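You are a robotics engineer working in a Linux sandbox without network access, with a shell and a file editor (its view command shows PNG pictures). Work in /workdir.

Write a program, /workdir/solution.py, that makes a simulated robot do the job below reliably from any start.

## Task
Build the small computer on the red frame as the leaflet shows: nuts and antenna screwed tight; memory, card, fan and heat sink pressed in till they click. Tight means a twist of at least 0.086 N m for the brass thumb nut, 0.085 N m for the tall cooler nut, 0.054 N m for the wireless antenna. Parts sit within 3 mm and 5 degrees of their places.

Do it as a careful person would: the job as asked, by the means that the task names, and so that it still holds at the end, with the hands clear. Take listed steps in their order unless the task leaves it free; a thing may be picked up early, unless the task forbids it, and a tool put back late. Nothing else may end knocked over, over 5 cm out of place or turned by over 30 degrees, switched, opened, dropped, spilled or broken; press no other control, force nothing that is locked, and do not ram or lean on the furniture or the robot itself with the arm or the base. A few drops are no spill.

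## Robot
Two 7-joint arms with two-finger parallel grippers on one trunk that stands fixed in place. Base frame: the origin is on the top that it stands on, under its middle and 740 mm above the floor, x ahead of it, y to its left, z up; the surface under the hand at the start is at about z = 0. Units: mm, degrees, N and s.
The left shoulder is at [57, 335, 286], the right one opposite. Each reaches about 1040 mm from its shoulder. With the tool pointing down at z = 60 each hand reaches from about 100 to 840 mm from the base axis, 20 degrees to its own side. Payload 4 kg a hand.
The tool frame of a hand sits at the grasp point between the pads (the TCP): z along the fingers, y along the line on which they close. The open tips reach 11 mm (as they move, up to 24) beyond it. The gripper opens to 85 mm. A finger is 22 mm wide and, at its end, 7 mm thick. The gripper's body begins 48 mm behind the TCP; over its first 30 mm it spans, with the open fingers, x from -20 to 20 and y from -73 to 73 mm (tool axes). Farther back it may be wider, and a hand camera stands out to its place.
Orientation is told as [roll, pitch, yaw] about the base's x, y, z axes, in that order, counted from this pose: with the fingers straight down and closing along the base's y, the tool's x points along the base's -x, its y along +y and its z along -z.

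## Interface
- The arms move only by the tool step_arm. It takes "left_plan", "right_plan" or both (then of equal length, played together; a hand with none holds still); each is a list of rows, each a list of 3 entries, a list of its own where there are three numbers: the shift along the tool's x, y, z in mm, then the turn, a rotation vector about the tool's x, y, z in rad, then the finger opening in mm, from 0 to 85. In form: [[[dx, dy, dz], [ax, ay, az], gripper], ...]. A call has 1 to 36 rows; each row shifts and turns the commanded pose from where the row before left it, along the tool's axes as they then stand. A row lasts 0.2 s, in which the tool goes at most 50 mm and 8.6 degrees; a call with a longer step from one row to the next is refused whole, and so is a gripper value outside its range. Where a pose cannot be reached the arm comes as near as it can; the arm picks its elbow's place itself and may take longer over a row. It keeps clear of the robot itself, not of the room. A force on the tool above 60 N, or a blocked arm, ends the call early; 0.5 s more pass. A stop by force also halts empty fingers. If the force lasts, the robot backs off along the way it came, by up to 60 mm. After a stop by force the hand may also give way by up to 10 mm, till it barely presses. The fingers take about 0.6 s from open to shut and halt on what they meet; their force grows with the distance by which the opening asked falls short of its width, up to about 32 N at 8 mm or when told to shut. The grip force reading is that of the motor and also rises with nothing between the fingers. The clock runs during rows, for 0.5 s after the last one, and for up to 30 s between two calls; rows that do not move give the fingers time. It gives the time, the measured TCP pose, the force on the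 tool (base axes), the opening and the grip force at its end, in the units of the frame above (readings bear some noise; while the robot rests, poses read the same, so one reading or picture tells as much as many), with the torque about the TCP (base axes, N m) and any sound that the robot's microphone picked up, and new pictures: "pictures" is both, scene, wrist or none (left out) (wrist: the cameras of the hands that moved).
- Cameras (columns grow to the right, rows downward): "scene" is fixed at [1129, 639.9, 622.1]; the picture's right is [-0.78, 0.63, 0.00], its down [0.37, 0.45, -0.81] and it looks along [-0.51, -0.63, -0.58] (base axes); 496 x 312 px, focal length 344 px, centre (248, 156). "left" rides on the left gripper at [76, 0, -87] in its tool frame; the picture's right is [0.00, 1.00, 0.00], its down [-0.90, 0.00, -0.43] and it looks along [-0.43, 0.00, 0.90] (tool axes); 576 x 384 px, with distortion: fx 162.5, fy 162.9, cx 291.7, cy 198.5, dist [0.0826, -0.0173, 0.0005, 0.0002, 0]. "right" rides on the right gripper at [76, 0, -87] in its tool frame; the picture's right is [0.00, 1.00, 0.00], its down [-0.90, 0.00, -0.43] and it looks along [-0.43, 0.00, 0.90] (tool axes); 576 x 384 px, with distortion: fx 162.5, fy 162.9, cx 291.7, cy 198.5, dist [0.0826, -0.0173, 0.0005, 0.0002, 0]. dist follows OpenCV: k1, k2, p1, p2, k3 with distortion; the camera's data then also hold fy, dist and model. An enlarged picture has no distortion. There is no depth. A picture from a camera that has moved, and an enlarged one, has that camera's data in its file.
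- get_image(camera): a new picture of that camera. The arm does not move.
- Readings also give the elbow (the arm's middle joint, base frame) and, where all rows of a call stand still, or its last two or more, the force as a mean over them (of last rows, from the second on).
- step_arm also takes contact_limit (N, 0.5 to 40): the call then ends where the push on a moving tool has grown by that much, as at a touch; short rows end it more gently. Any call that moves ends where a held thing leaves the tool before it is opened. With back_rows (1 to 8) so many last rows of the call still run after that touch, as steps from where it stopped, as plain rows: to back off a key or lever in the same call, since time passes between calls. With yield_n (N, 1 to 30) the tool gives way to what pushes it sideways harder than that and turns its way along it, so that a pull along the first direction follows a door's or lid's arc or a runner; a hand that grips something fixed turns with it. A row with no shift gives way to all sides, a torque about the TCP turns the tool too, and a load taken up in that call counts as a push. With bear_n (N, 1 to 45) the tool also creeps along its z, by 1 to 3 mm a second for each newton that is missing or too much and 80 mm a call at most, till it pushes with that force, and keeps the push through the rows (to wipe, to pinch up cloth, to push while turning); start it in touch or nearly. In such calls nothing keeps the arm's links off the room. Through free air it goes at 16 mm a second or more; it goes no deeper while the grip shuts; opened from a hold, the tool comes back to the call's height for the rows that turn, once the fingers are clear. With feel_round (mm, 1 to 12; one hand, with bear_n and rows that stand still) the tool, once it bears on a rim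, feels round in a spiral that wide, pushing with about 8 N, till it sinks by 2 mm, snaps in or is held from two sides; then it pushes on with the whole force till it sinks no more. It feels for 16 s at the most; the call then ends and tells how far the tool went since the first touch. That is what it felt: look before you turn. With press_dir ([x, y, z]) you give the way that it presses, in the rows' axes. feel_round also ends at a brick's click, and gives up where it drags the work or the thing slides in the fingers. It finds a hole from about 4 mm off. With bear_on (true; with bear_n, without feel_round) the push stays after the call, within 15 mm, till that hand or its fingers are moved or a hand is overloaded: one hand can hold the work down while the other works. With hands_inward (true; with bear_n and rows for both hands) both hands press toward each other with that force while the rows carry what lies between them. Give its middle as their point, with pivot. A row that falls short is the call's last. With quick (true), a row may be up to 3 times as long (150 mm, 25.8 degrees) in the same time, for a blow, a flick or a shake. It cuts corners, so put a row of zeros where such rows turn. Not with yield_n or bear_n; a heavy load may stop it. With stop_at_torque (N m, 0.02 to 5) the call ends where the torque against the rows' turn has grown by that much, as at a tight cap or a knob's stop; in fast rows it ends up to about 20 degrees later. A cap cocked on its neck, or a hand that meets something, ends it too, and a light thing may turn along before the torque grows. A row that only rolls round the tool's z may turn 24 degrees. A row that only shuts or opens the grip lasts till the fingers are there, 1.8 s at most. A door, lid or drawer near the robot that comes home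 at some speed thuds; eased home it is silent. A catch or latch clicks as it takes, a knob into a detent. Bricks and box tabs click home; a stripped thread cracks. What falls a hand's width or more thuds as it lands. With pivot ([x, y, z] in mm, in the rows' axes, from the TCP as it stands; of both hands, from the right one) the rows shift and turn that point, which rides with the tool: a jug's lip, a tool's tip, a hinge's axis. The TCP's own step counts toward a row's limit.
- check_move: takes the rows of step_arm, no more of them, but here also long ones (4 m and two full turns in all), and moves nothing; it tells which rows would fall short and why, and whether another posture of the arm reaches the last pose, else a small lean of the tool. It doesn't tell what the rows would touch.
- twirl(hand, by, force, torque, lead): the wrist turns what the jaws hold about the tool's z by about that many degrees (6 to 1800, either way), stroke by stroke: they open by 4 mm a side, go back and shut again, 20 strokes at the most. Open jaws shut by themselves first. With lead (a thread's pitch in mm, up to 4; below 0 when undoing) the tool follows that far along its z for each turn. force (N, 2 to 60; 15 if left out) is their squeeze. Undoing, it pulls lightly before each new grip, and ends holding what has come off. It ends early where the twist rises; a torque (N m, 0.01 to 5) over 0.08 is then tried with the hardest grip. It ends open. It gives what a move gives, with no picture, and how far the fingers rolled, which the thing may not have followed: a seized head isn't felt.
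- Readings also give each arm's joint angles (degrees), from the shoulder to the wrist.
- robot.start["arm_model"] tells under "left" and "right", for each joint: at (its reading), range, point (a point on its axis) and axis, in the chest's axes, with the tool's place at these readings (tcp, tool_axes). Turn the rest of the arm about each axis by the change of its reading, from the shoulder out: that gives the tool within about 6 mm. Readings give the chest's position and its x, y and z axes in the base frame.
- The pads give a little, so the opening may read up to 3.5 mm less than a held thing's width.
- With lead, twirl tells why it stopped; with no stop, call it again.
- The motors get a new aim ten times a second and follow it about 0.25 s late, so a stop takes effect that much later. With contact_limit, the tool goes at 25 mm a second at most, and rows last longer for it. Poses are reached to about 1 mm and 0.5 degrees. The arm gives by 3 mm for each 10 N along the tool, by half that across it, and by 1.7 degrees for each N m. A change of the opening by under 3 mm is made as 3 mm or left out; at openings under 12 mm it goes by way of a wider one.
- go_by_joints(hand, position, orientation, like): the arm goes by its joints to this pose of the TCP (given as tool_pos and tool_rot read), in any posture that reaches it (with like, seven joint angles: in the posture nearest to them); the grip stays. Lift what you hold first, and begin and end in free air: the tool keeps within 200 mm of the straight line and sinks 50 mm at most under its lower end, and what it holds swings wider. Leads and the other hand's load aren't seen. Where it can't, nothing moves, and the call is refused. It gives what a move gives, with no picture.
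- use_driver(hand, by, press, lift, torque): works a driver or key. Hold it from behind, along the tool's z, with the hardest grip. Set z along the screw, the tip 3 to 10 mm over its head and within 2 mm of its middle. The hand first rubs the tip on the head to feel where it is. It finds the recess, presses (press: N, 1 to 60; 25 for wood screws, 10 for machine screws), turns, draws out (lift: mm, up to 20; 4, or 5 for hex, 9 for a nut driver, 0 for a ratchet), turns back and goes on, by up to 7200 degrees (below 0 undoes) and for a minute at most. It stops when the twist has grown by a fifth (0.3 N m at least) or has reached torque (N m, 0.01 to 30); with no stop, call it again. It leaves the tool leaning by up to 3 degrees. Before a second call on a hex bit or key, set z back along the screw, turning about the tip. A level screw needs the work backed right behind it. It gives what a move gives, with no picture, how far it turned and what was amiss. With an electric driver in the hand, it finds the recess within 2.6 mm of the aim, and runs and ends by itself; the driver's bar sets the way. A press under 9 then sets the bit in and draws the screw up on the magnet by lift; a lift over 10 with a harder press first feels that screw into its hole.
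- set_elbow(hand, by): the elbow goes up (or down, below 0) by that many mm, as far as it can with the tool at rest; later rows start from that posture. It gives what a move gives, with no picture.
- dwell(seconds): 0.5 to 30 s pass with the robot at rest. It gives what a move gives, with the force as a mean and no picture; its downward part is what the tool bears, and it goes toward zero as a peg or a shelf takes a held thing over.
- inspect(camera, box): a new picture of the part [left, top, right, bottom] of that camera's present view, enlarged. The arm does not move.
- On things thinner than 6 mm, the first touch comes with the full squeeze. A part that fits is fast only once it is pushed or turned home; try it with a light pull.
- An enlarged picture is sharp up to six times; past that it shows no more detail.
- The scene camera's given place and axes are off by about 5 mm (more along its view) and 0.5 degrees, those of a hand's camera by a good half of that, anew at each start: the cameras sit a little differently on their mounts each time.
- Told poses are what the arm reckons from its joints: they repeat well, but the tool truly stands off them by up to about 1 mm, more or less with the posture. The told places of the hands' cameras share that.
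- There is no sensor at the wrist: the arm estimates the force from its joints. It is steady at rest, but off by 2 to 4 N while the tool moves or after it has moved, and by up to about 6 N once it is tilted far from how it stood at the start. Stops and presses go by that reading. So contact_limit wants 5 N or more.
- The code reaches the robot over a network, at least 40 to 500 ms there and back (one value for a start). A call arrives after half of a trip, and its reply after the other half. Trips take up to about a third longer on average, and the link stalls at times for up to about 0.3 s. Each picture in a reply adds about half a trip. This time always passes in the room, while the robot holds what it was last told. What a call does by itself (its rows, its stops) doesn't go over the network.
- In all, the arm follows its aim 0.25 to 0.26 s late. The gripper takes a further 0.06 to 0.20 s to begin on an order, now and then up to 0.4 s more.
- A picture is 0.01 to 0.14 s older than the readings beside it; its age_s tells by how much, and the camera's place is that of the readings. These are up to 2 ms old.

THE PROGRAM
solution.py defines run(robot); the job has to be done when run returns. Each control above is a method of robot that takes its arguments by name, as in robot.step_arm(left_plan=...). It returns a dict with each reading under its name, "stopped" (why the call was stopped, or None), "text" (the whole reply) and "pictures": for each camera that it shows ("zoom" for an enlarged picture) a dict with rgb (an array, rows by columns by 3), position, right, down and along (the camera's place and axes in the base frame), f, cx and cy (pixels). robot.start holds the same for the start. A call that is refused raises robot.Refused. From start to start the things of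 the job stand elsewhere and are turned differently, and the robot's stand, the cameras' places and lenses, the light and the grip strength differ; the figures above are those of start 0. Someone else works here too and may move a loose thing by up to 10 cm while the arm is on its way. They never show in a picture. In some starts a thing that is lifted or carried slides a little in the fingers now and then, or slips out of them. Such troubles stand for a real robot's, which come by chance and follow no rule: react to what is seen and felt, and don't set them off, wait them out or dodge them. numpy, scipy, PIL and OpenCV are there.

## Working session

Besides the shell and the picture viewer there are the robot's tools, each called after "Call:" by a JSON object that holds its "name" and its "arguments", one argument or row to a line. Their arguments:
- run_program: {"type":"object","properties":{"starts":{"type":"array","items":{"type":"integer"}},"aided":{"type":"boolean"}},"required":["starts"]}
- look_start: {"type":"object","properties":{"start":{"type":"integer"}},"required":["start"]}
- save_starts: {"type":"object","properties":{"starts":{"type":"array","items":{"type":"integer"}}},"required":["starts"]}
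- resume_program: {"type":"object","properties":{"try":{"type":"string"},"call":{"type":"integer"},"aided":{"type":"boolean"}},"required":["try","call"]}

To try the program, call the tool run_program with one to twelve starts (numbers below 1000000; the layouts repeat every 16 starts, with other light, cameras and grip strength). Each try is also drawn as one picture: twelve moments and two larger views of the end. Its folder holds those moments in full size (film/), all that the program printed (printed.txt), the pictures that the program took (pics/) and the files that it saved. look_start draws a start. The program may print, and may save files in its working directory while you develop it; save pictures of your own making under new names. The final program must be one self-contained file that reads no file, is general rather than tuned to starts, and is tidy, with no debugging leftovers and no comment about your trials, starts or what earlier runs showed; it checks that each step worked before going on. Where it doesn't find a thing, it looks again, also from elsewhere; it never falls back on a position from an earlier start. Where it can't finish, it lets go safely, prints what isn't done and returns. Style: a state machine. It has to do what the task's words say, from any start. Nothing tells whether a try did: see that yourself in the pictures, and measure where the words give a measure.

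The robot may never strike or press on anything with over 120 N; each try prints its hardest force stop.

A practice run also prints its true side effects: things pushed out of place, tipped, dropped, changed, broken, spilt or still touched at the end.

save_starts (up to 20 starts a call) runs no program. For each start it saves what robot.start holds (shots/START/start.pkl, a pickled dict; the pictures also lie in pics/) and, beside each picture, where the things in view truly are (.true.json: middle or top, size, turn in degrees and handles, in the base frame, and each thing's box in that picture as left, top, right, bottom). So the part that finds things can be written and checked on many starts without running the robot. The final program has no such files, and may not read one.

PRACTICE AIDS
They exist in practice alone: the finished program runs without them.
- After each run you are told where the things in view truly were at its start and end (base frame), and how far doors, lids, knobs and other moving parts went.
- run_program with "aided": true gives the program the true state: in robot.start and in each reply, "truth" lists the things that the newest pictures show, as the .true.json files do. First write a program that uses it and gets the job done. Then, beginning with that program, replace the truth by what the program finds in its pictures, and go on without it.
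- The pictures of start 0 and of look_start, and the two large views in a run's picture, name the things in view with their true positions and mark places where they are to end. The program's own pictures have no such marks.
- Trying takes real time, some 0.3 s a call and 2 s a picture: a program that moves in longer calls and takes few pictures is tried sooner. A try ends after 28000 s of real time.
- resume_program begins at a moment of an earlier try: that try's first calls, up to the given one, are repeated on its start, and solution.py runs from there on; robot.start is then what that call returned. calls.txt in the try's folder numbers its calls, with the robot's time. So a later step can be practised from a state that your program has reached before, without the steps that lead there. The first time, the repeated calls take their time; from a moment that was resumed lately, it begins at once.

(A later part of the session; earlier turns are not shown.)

```bash
cd /workdir && cat src/d_tint.py && cat src/d_trace.py
```

```text
# --------------------------------------------------------------------------
# Searching pictures for a shape, by its colours and its edges.
# --------------------------------------------------------------------------

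# Each colour: its hue and the width round it, the ramp of its saturation and that of its brightness.
TINTS = {
    'red': (5, 9, (0.5, 0.62), (0.1, 0.2)),
    'mat': (202, 10, (0.2, 0.33), (0.15, 0.25)),
    'wood': (34, 6, (0.25, 0.38), (0.15, 0.25)),
    'green': (138, 32, (0.15, 0.35), (0.04, 0.1)),
    'brass': (39, 8, (0.6, 0.74), (0.1, 0.2)),
    'olive': (108, 62, (0.2, 0.33), (0.06, 0.12)),
    'orange': (22, 6, (0.5, 0.68), (0.35, 0.5)),
    'copper': (24, 22, (0.02, 0.15), (0.05, 0.15)),
    'purple': (270, 20, (0.25, 0.45), (0.08, 0.16)),
    'teal': (181, 12, (0.55, 0.75), (0.05, 0.12)),
    'blue': (222, 12, (0.55, 0.72), (0.0, 0.05)),
    'pale': (0, 180, (0.33, 0.2), (0.25, 0.4)),
    'grey': (0, 180, (0.3, 0.18), (0.0, 0.05)),
    'steel': (25, 25, (0.5, 0.36), (0.6, 0.45)),
    'black': (0, 180, (-1, 0), (0.42, 0.26)),
    'dark': (0, 180, (0.3, 0.18), (0.7, 0.55)),
    'glare': (58, 7, (0.06, 0.14), (0.9, 0.97)),
}
ALSO = {'brass': 'glare', 'olive': 'brass', 'steel': 'grey', 'dark': 'black'}


def ramp(values, start, end):
    return np.clip((values - start) / (end - start), 0, 1)


@lru_cache(None)
def tint_tables(name):
    middle, width, saturations, values = TINTS[name]
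    levels = np.arange(256) / 255
    tables = ramp(np.abs(wrapped(358.6 * levels - middle)), width + 6, width), ramp(levels, *saturations), ramp(levels, *values)
    return np.uint8(np.round(255 * np.array(tables)))


def tint_map(hsv, name):
    """A map, from 0 to 255, of how well each pixel shows this colour."""
    def both(a, b):
        return cv2.multiply(a, b, scale=1 / 255)

    if name == 'any':
        return np.full_like(hsv[0], 200)
    if name == 'ground':
        return cv2.max(both(tint_map(hsv, 'mat'), ~tint_map(hsv, 'blue')), both(tint_map(hsv, 'wood'), ~tint_map(hsv, 'brass')))
    hue, saturation, value = map(cv2.LUT, hsv, tint_tables(name))
    tint = both(both(hue, saturation), value)
    return cv2.max(tint, tint_map(hsv, ALSO[name])) if name in ALSO else tint


def tone_curves(views):
    """The table that gives the red frame and the blue mat in a camera's pictures their usual colours."""
    usual = np.log([(197, 62, 43), (99, 151, 184)])
    shown = np.log([np.percentile(np.vstack([view.rgb[tint_map(view.hsv, name) > 100] for view in views] + [np.exp(colour)]), 65, axis=0) + 0.5
                    for name, colour in zip(('red', 'mat'), usual)])
    gamma = np.clip((shown[0] - shown[1]) @ (usual[0] - usual[1]) / ((shown[0] - shown[1]) ** 2).sum(), 0.75, 1.45)
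    gains = np.exp((usual - gamma * shown).mean(0))
    return np.uint8(np.clip(gains * np.arange(256)[:, None, None] ** gamma, 0, 255))


def edge_map(rgb):
    """Thin edges as vectors: their length (up to 1000) tells how clear an edge is, their angle is twice that of its normal."""
    across, down = (cv2.Sobel(rgb, cv2.CV_32F, *order, scale=1 / 8) for order in ((1, 0), (0, 1)))
    total = np.ones((1, 3), np.float32)
    doubled = cv2.transform(across * across - down * down, total), cv2.transform(2 * across * down, total)
    square, angle = cv2.cartToPolar(*doubled)
    pixels, normals = np.dstack(np.indices(square.shape, np.float32)[::-1]), np.dstack([np.cos(angle / 2), np.sin(angle / 2)])
    crest = (square >= sample(square, pixels + normals)) & (square >= sample(square, pixels - normals))
    clear = 1000 * crest * np.tanh(square / (4 + 0.022 * cv2.transform(rgb, total)) ** 2) / (square + 1e-6)
    return np.dstack([clear * part for part in doubled]).astype(np.int16)


SIGHTS = unit([(np.cos(2.4 * k) * np.sqrt(1 - z * z), np.sin(2.4 * k) * np.sqrt(1 - z * z), z)
               for k, z in enumerate(np.linspace(-1, 1, 260))])


def spread(chosen, weights=None, count=48):
    """The numbers of so many items, evenly drawn from the chosen ones (from all, if none is chosen)."""
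    numbers = np.flatnonzero(chosen | ~chosen.any())
    total = np.cumsum(np.ones(len(numbers)) if weights is None else weights[numbers])
    return numbers[np.searchsorted(total, (np.arange(count) + 0.5) / count * total[-1])]


@lru_cache(None)
def aspect(shape, number):
    """What shows of a shape along one line of sight: spots and their colours, edge points and their
    directions, points of the outline and the ways out from them."""
    eye, here = shape.middle + (200 + shape.radius) * SIGHTS[number], np.eye(4)
    colours = np.array([shape.palette.index(name) for name in shape.tints])
    order = np.argsort(colours, kind='stable')
    spots, colours = shape.spots[order], colours[order]
    shown = ~piercing(here, shape.solids, spots, eye)
    # A small patch of its own colour tells more than its size alone would say.
    painted = spread(shown, (np.bincount(colours, shown)[colours] + 1) ** -0.5)
    points, tangents = (values[::1 + len(shape.points) // 400] for values in shape.edges(eye))
    shown = ~piercing(here, shape.solids, points, eye)
    rims, ways = np.vstack([points, points]), unit(np.cross(np.vstack([tangents, -tangents]), SIGHTS[number]))
    outside = np.tile(shown, 2)
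    for out in (1.5, 4):
        outside[outside] = ~piercing(here, shape.solids, eye + 3 * (rims + out * ways - eye)[outside], eye)
    edge, rim = spread(shown), spread(outside)
    return np.float32([spots[painted], points[edge], tangents[edge], rims[rim], ways[rim]]), colours[painted]


def nearness(view, others, over):
    """A map of how far from the camera the hand or one of the other things is, where one shows and stands over that level."""
    depth = np.full((view.height, view.width), 10000, np.int16)
    corners = [carry(pose, shape.corners) for shape, pose in others]
    corners += [carry(view.tool, box_corners(box)) for box in np.vstack(finger_solids(view.opening))] if view.tool is not None else []
    boxes = np.vstack([np.zeros((0, 3)), *corners]).reshape(-1, 8, 3)
    boxes = boxes[(boxes[..., 2].max(1) > over) & (((boxes - view.eye) @ view.pose[:3, 2]).min(1) > 5)]
    distances, pixels = np.linalg.norm(boxes.mean(1) - view.eye, axis=1), view.project(boxes).round().astype(np.int32)
    for box in np.argsort(-distances):
        cv2.fillConvexPoly(depth, cv2.convexHull(np.ascontiguousarray(pixels[box])), int(distances[box]))
    return depth


class Likeness:
    """Scores many poses of a shape at once, from 0 to 1, by how well its colours and edges show in the views.

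    Other things hide it if they stand over the given level, unless they are that far behind it.
    """

    def __init__(self, shape, views, others=(), behind=1e3, over=-1.0, ground='ground'):
        self.shape, self.views, self.behind = shape, views, behind
        self.tints = shape.palette + (ground,)
        self.depths = [nearness(view, others, over) for view in views]
        self.maps = {}

    def soft_maps(self, view, blur):
        blur = 0.7 * 1.5 ** max(round(np.log(blur / 0.7) / np.log(1.5)), 0)
        if self.maps.get(view, (None,))[0] != blur:
            self.maps[view] = blur, *view.soft_maps(self.tints, blur)
        return self.maps[view]

    def chosen(self, middles, most):
        """For each view, the numbers of the places for which it is among the best."""
        faults = []
        for view, depth in zip(self.views, self.depths):
            pixels, distances = view.project(middles), np.linalg.norm(middles - view.eye, axis=1)
            inset = np.minimum(pixels, (view.width, view.height) - pixels).min(1) * distances / view.focal[0] / self.shape.radius
            hidden = sample(depth, pixels) < distances + self.behind
            faults.append(np.where(inset > -0.9, distances + 150 * np.clip(0.8 - inset, 0, 2) + 150 * hidden, np.inf))
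        worst = np.sort(faults, axis=0)[:most][-1]
        return [np.flatnonzero(np.isfinite(fault) & (fault <= worst)) for fault in faults]

    def __call__(self, poses, blur, stride=1, most=5):
        if len(poses) > 1500 * stride:
            return np.concatenate([self(part, blur, stride, most) for part in np.array_split(poses, len(poses) // (1200 * stride) + 1)])
        shape, tints = self.shape, len(self.shape.palette)
        sums, counts = np.zeros((2, tints + 2, len(poses)))
        middles = poses[:, :3, :3] @ shape.middle + poses[:, :3, 3]
        for view, depth, inside in zip(self.views, self.depths, self.chosen(middles, most)):
            if not len(inside):
                continue
            axes, origins = np.float32(poses[inside, :3, :3].transpose(0, 2, 1)), np.float32(poses[inside, None, :3, 3])
            sights = np.einsum('nij,nj->ni', axes, view.eye - middles[inside])
            numbers, rows = np.unique(np.float32(sights).dot(SIGHTS.T.astype(np.float32)).argmax(1), return_inverse=True)
            places, colours = (np.array(column) for column in zip(*(aspect(shape, number) for number in numbers)))
            spots, points, tangents, rims, ways = places[..., ::stride, :].swapaxes(0, 1)
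            places = np.hstack([spots, rims + (1.5 + blur) * ways, points, points + tangents])[rows] @ axes + origins
            pixels = view.project(places).reshape(len(inside), 4, -1, 2).swapaxes(0, 1)
            shown = view.holds(pixels[:3]) & (np.stack([sample(depth, part) for part in pixels[:3]])
                                              > np.linalg.norm(sights, axis=1)[:, None] + self.behind)
            width, tint_maps, edges, shrink = self.soft_maps(view, blur * view.focal[0] / np.linalg.norm(sights, axis=1).mean())
            u, v = np.moveaxis(pixels[3] - pixels[2], -1, 0)
            pixels = (pixels[:3] + 0.5) / shrink - 0.5
            found, colours = sample(edges, pixels[2]), colours[rows, ::stride]
            along = (found[..., 0] * (v * v - u * u) - found[..., 1] * (2 * u * v)) / (u * u + v * v + 1e-9)
            pixels[0, ..., 1] += len(edges) * colours
            pixels[1, ..., 1] += len(edges) * tints
            painted = sample(tint_maps, pixels[0]) / np.float32(255)
            terms = [(painted, shown[0] & (colours == k)) for k in range(tints)]
            terms += [(sample(tint_maps, pixels[1]) / np.float32(255), shown[1]), (np.clip(along * (width / 400), 0, 1), shown[2])]
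            for k, (values, valid) in enumerate(terms):
                sums[k, inside] += np.einsum('ij,ij->i', values, valid) * stride
                counts[k, inside] += np.count_nonzero(valid, axis=1) * stride
        logs = np.log(0.08 + 0.92 * (sums + 0.3) / (counts + 1))
        colour = ((logs * counts)[:tints].sum(0) - 12) / (counts[:tints].sum(0) + 6)
        return np.exp(0.45 * colour + 0.25 * logs[-2] + 0.3 * logs[-1]) * (1 - 0.5 * np.exp(-counts[-1] / 20))


def jolted(poses, steps, middle):
    """Each pose turned about the thing's middle and shifted by its step."""
    out = poses.copy()
    out[:, :3, :3] = Rotation.from_rotvec(steps[:, 3:], degrees=True).as_matrix() @ poses[:, :3, :3]
    out[:, :3, 3] += steps[:, :3] + (poses[:, :3, :3] - out[:, :3, :3]) @ middle
    return out


def climb(likeness, poses, sigma, blurs, cost=None, tries=80):
    """Improves each pose by trying ever smaller jolts; returns the poses and their scores, the best first."""
    chance, shape = np.random.default_rng(0), likeness.shape
    for blur in blurs:
        steps = chance.normal(size=(len(poses), tries, 6)) * sigma * blur / blurs[0]
        steps *= chance.uniform(0.2, 1, (len(poses), tries, 1)) * (chance.random(steps.shape) < 0.7)
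        steps[:, 0] = 0
        trials = jolted(np.repeat(poses, tries, 0), steps.reshape(-1, 6), shape.middle)
        scores = (likeness(trials, blur) - (cost(trials) if cost else 0)).reshape(len(poses), tries)
        poses, scores = trials[scores.argmax(1) + tries * np.arange(len(poses))], scores.max(1)
    order = np.argsort(-scores)
    return poses[order], scores[order]


def distinct(poses, scores, shape, distance, places=6, each=4):
    """The best poses that are unlike each other: a few at each of a few places."""
    order = np.argsort(-scores)
    middles, axes, kept = (poses[:, :3, :3] @ shape.middle + poses[:, :3, 3])[order], poses[order, :3, :3], []
    free = np.ones(len(order), bool)
    while free.any() and len(kept) < places * each:
        first = free.argmax()
        kept.append(first)
        away = np.linalg.norm(middles - middles[first], axis=1)
        free &= (away > distance) | ((axes * axes[first]).sum((1, 2)) < 1 + 2 * np.cos(np.radians(25)))
        if (away[kept] < 2 * distance).sum() >= each:
            free &= away > 2 * distance
    return poses[order[kept]]


def unlike(shape, scored):
    """Of these poses with their scores, the first at each place."""
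    kept = []
    for pose, score in scored:
        if all(np.linalg.norm(carry(pose - other, shape.middle)) > max(shape.radius / 2, 14) for other, _ in kept):
            kept.append((pose, score))
    return kept


def likely_places(likeness, grid, level, blur):
    """The points of the grid over which, at that level, most views show the shape's colours and not the ground."""
    shows, seen, tops = np.zeros(len(grid)), np.zeros(len(grid)), grid + level * Z
    for view, depth, inside in zip(likeness.views, likeness.depths, likeness.chosen(tops, 5)):
        if len(inside):
            pixels, distances = view.project(tops[inside]), np.linalg.norm(tops[inside] - view.eye, axis=1)
            clear = view.holds(pixels) & (sample(depth, pixels) > distances + likeness.behind)
            _, maps, edges, shrink = likeness.soft_maps(view, blur * view.focal[0] / distances.mean())
            maps = maps.reshape(-1, *edges.shape[:2]) / np.float32(255)
            ground = maps[-1] * (likeness.tints[-1] != 'any')
            shows[inside] += clear * sample(np.minimum(maps[:-1].sum(0), 1 - ground), (pixels + 0.5) / shrink - 0.5)
            seen[inside] += clear
    shares = shows / (seen + 0.5)
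    return grid[np.argsort(-shares)[:min((shares > 0.3).sum(), 700)]]


def sweep_views(likeness, stances, region, levels, turns):
    """Likely poses of a thing that rests in one of these stances, on one of these levels, anywhere in the region."""
    shape = likeness.shape
    pitch = float(np.clip(np.sqrt(shape.radius * np.ptp(shape.bounds, axis=0).min()) / 4.5, 2.5, 12))
    grid = np.stack(np.meshgrid(*(np.arange(low, high + pitch, pitch) for low, high in region), [0.0]), -1).reshape(-1, 3)
    poses = []
    for stance, level in itertools.product(stances, levels):
        rested = shape.rested(shift(-carry(stance, shape.middle)) @ stance, level)
        whole = 360 / turns if abs(stance[2, 2]) > 0.9 else 360
        yawed = [turn(Z, yaw) @ rested for yaw in np.arange(0, whole, min(np.degrees(1.4 * pitch / shape.radius), 24))]
        places = likely_places(likeness, grid, shape.heights(rested)[1], 0.6 * pitch)
        batch = np.tile(yawed, (len(places), 1, 1))
        batch[:, :3, 3] += np.repeat(places, len(yawed), 0)
        if len(batch):
            poses.append(batch[np.argsort(-likeness(batch, 0.6 * pitch, stride=4, most=3))[:600]])
    if not poses:
        return np.zeros((0, 4, 4)), np.zeros(0)
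    poses = np.concatenate(poses)
    scores = likeness(poses, 0.5 * pitch)

    def afloat(trials):
        lowest = (trials[:, 2, :3] @ box_corners(shape.bounds).T).min(1) + trials[:, 2, 3]
        return 0.02 * (np.maximum(min(levels) - 5 - lowest, 0) + np.maximum(lowest - max(levels) - 4, 0))

    spin, blurs = np.degrees(pitch / shape.radius), np.geomspace(0.5 * pitch, 0.7, 8)
    sigma = 0.7 * np.array([pitch, pitch, pitch, 1.5 * spin, 1.5 * spin, spin])
    poses, scores = climb(likeness, distinct(poses, scores, shape, 2 * pitch, 6, 3), sigma, blurs[:3], afloat, 50)
    return climb(likeness, distinct(poses, scores, shape, 2 * pitch, 4, 2), sigma * blurs[3] / blurs[0], blurs[3:], afloat, 60)


# --------------------------------------------------------------------------
# Telling from close by exactly how a shape lies.
# --------------------------------------------------------------------------

BEARINGS = 12


def edge_fields(view, scale):
    """For each of a few bearings of an edge's normal, and each pixel: how far the nearest such edge is along that normal
    and altogether, and how much that speaks for an edge at the pixel, which is little where such edges are everywhere."""
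    clear, doubled = cv2.cartToPolar(*np.float32(np.moveaxis(view.edges, 2, 0)))
    rows, columns = np.indices(clear.shape, np.float32)
    fields = np.zeros((BEARINGS, *clear.shape, 3), np.int8)
    for bearing, fields_here in zip(np.arange(BEARINGS) * np.pi / BEARINGS, fields):
        edges = (clear > 250) & (np.cos(doubled - np.float32(2 * bearing)) > 0.9)
        edges[0, 0] = True
        distance, labels = cv2.distanceTransformWithLabels(np.uint8(~edges), cv2.DIST_L2, 3, labelType=cv2.DIST_LABEL_PIXEL)
        along = columns * np.float32(np.cos(bearing)) + rows * np.float32(np.sin(bearing))
        near = np.exp(-0.5 * (distance / np.float32(max(0.4 * scale, 1.2))) ** 2)
        chance = cv2.blur(near, (int(9 * scale),) * 2) + 0.04
        for k, values in enumerate((along[edges][labels - 1] - along, distance, 30 * np.log(0.35 + 0.65 * near / chance))):
            fields_here[..., k] = np.clip(values, -127, 127).round()
    return fields


@lru_cache(3000)
def wires(shape, sight):
    """Evenly spread points on the edges that show along a line of sight, their directions, and the length that each stands for."""
    eye = shape.middle + (120 + shape.radius / 2) * unit(sight)
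    points, tangents = shape.edges(eye)
    lengths = np.linalg.norm(np.cross(tangents, unit(points - eye)), axis=1) * shape.spacing
    shown = ~piercing(np.eye(4), shape.solids, points, eye)
    chosen = spread(shown, lengths + 1e-3, 144)
    return np.float32([points[chosen], tangents[chosen]]), lengths[shown].sum() / len(chosen)


class Tracer(Likeness):
    """Draws many poses of a shape at once onto the edges in enlarged pictures, and tells how much speaks for each."""

    def __init__(self, shape, views, near, *others, **options):
        super().__init__(shape, views, *others, **options)
        self.fields = [edge_fields(view, view.scale(near)) for view in views]

    def wires(self, poses, view):
        sights = np.einsum('nji,nj->ni', poses[:, :3, :3], view.eye - carry(poses, self.shape.middle))
        sights, rows = np.unique((9 * unit(sights)).round(), axis=0, return_inverse=True)
        return [np.array(column)[rows.ravel()] for column in zip(*(wires(self.shape, tuple(sight)) for sight in sights))]

    def traced(self, poses, number, wired):
        """For each edge point: its place from the thing's middle, the way in which a shift moves it across its edge, how far
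        it has to go that way, how far its nearest edge is, how much that speaks for it, and whether it can be seen."""
        view, seen_as = self.views[number], np.float32(inverse(self.views[number].pose) @ poses)
        points, tangents = np.moveaxis(wired @ seen_as[:, None, :3, :3].swapaxes(-1, -2), 1, 0)
        x, y, z = np.moveaxis(points + seen_as[:, None, :3, 3], -1, 0)
        x, y, pitch = x / z, y / z, z / np.float32(view.focal[0])
        bearing = np.arctan2(tangents[..., 0] - x * tangents[..., 2], y * tangents[..., 2] - tangents[..., 1])
        sector = (bearing * (BEARINGS / np.pi)).round().astype(int)
        pixels = np.stack([x, y], -1) * np.float32(view.focal) + np.float32(view.centre)
        column, row = np.moveaxis(pixels.round().clip(0, (view.width - 1, view.height - 1)).astype(int), -1, 0)
        across, distance, merit = np.moveaxis(self.fields[number][sector % BEARINGS, row, column], -1, 0)
        cos, sin = np.cos(bearing), np.sin(bearing)
        across = np.where(sector // BEARINGS % 2, -across, across) + (column - pixels[..., 0]) * cos + (row - pixels[..., 1]) * sin
        middles = carry(seen_as, self.shape.middle)
        shown = view.holds(pixels) & (self.depths[number][row, column] > np.linalg.norm(middles, axis=1)[:, None] + self.behind)
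        back = np.float32(view.pose[:3, :3].T)
        levers = (points + np.float32(seen_as[:, :3, 3] - middles)[:, None]) @ back
        return levers, np.stack([cos, sin, -cos * x - sin * y], -1) @ back, across * pitch, distance * pitch, merit / 30, shown

    def pulled(self, poses, sigma, reaches, axes=np.eye(4)):
        """The poses, each drawn onto the edges within these reaches, in steps of about sigma along the axes."""
        turned = np.kron(np.eye(2), axes[:3, :3])
        stiffness = turned @ np.diag(np.maximum(sigma, 1e-3) ** -2.0) @ turned.T
        for round_, reach in enumerate(reaches):
            if round_ % 3 == 0:
                wired = [self.wires(poses, view)[0] for view in self.views]
            normal, pull = np.tile(stiffness, (len(poses), 1, 1)), 0
            for number in range(len(self.views)):
                levers, ways, misses, distances, _, shown = self.traced(poses, number, wired[number])
                slopes = np.concatenate([ways, np.radians(np.cross(levers, ways))], -1)
                trusted = (slopes * np.float32(shown / (1 + (distances / reach) ** 2) ** 2 / reach)[..., None]).swapaxes(1, 2)
                normal, pull = normal + trusted @ slopes, pull + trusted @ np.float32(misses[..., None])
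            poses = jolted(poses, np.linalg.solve(normal, pull)[..., 0], self.shape.middle)
        return poses

    def evidence(self, poses):
        """For each pose, how much its edges speak for it, for each millimetre of the thing's size and each view."""
        total = 0
        for number, view in enumerate(self.views):
            wired, length = self.wires(poses, view)
            *_, merits, shown = self.traced(poses, number, wired)
            total = total + (merits * shown).sum(1) * length
        return total / (10 * self.shape.radius * len(self.views))

    def worth(self, poses):
        """What the edges and the colours together say for each pose."""
        return self.evidence(poses) + 0.6 * np.log(self(poses, 1.0, stride=2) / 0.6)


def round_about(shape, poses, count, size):
    """So many poses, strewn round these by about that much or less."""
    chance = np.random.default_rng(count + len(poses))
    steps = chance.normal(size=(count, 6)) * size * chance.uniform(0.1, 1, (count, 1)) * (chance.random((count, 6)) < 0.7)
    return jolted(poses[np.arange(count) % len(poses)], steps, shape.middle)


def settle(tracer, pose, ways, starts, upright):
    """The pose that the pictures bear out best, and its worth: near this one, turned in one of these ways, or near the other starts.

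    A pose on its side has to be worth so much more than an upright one.
    """
    shape, ways = tracer.shape, shift(tracer.shape.middle) @ ways @ shift(-tracer.shape.middle)

    def likely(poses, count):
        trials = round_about(shape, np.array(poses), 25 * count, (8, 8, 4, 25, 25, 8))
        return list(trials[np.argsort(-tracer(trials, 2.5, stride=3))[:count]])

    trials, best = [*round_about(shape, pose[None], 60, 5 * shape.step), *likely([*(pose @ ways), *(shape.levelled(pose) @ ways)], 200)], []
    trials = np.array(trials + (likely(starts, 100) if starts else []))
    for rounds in range(1, 8):
        trials = np.array([*best, *tracer.pulled(trials, 2 * shape.step, (4, 2.8, 2, 1.4, 1, 0.6))])
        worths = tracer.worth(trials) - upright * np.minimum(1 - trials[:, 2, 2], 1)
        marks, free, best = carry(trials, shape.landmarks), worths.copy(), []
        while len(best) < 14 and np.isfinite(free).any():
            best.append(trials[free.argmax()])
            free[np.abs(marks - marks[free.argmax()]).max((1, 2)) < 2 + 0.3 * len(best)] = -np.inf
        if rounds >= 4 and worths.max() < worths[0] + 0.03:
            break
        trials = np.concatenate([round_about(shape, np.array(best[:1] * 3 + best[:3] + best), 180 + rounds, 6 * shape.step * (1, 1, 1, 1.5, 1.5, 1)),
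                                 round_about(shape, best[0] @ ways, 50 + rounds, 4 * shape.step)])
    return best[0], worths.max()


def marks_on(shape, pose, view, others):
    """The edges that a picture shows on a held thing, as points on it and directions: mainly those that lie across
    the way in which it may slide. None if there are too few."""
    clear, doubled = cv2.cartToPolar(*np.float32(np.moveaxis(view.edges, 2, 0)))
    rows, columns = np.nonzero(clear > 500)
    seen_as, bearings = inverse(pose) @ view.pose, doubled[rows, columns] / 2
    eye, rays = seen_as[:3, 3], np.c_[(np.c_[columns, rows] - view.centre) / view.focal, np.ones(len(rows))] @ seen_as[:3, :3].T
    depths = np.concatenate([entries(shape.solids, eye, eye + part, -0.7) for part in np.array_split(rays, 12)])
    on = np.isfinite(depths)
    points, bearings = eye + (depths[on, None] + 0.7) * rays[on], bearings[on]
    seen = view.sees(carry(pose, points), others, spare=2.5)
    if seen.sum() < 40:
        return None
    tangents = np.c_[-np.sin(bearings), np.cos(bearings)] @ seen_as[:3, :2].T
    return np.float32([points, tangents])[:, spread(seen, np.sin(bearings) ** 4 + 0.03, 240)]


class Tracker(Tracer):
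    """Traces a thing by the marks that an earlier picture showed on it."""

    def __init__(self, shape, view, near, marks):
        super().__init__(shape, [view], near, behind=-1e3)
        self.marks = marks

    def wires(self, poses, view):
        return self.marks[None], 10 * self.shape.radius / self.marks.shape[1]
```

```bash
cd /workdir && wc -l src/*.py && cat build.sh && cat subsets.txt
```

```text
   299 src/a_geom.py
   293 src/b_shapes.py
   186 src/c_view.py
   277 src/d_tint.py
   160 src/d_trace.py
   278 src/e_arm.py
   198 src/f_kinds.py
   352 src/g_plan.py
    98 src/h_find.py
   340 src/i_scout.py
   401 src/j_build.py
  2882 total
## run 018: first FULL aided batch with new perception, ease_in, bear_n push (starts 48 50 51 53 54 59 60 61 63)

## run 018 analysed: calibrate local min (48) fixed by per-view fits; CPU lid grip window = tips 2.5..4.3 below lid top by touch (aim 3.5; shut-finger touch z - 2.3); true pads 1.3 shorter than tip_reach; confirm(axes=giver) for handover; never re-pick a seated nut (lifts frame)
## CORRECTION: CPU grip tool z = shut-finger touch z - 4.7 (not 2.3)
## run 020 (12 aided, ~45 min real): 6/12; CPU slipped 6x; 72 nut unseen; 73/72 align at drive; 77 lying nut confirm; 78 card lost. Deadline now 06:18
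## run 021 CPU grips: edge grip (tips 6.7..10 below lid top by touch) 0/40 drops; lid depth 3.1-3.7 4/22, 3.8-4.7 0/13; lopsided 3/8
#!/bin/sh
cd /workdir
if [ -n "$1" ]; then cat src/*.py dev_head.py $1 > solution.py; else cat src/*.py > solution.py; fi
python3 -m py_compile solution.py
{'minutes': 55, 'setbacks': 6, 'spare': {96: (), 98: (0,), 106: (0,), 97: (0, 4), 101: (0, 4), 108: (0, 4), 99: (0,), 102: (0,), 103: (0,), 104: (0,), 100: (), 105: (0,)}, 96: [0, 1, 2, 3, 4], 98: [0, 1, 2, 3, 4], 106: [0, 1, 2, 3, 4], 97: [0, 4, 5, 6, 7, 8], 101: [0, 4, 5, 6, 7, 8], 108: [0, 4, 5, 6, 7, 8], 99: [0, 9, 10, 11, 12], 102: [0, 9, 10, 11, 12], 103: [0, 9, 10, 11, 12], 104: [0, 9, 10, 11, 12], 100: [0, 12, 13, 14, 15], 105: [0, 12, 13, 14, 15]}
```

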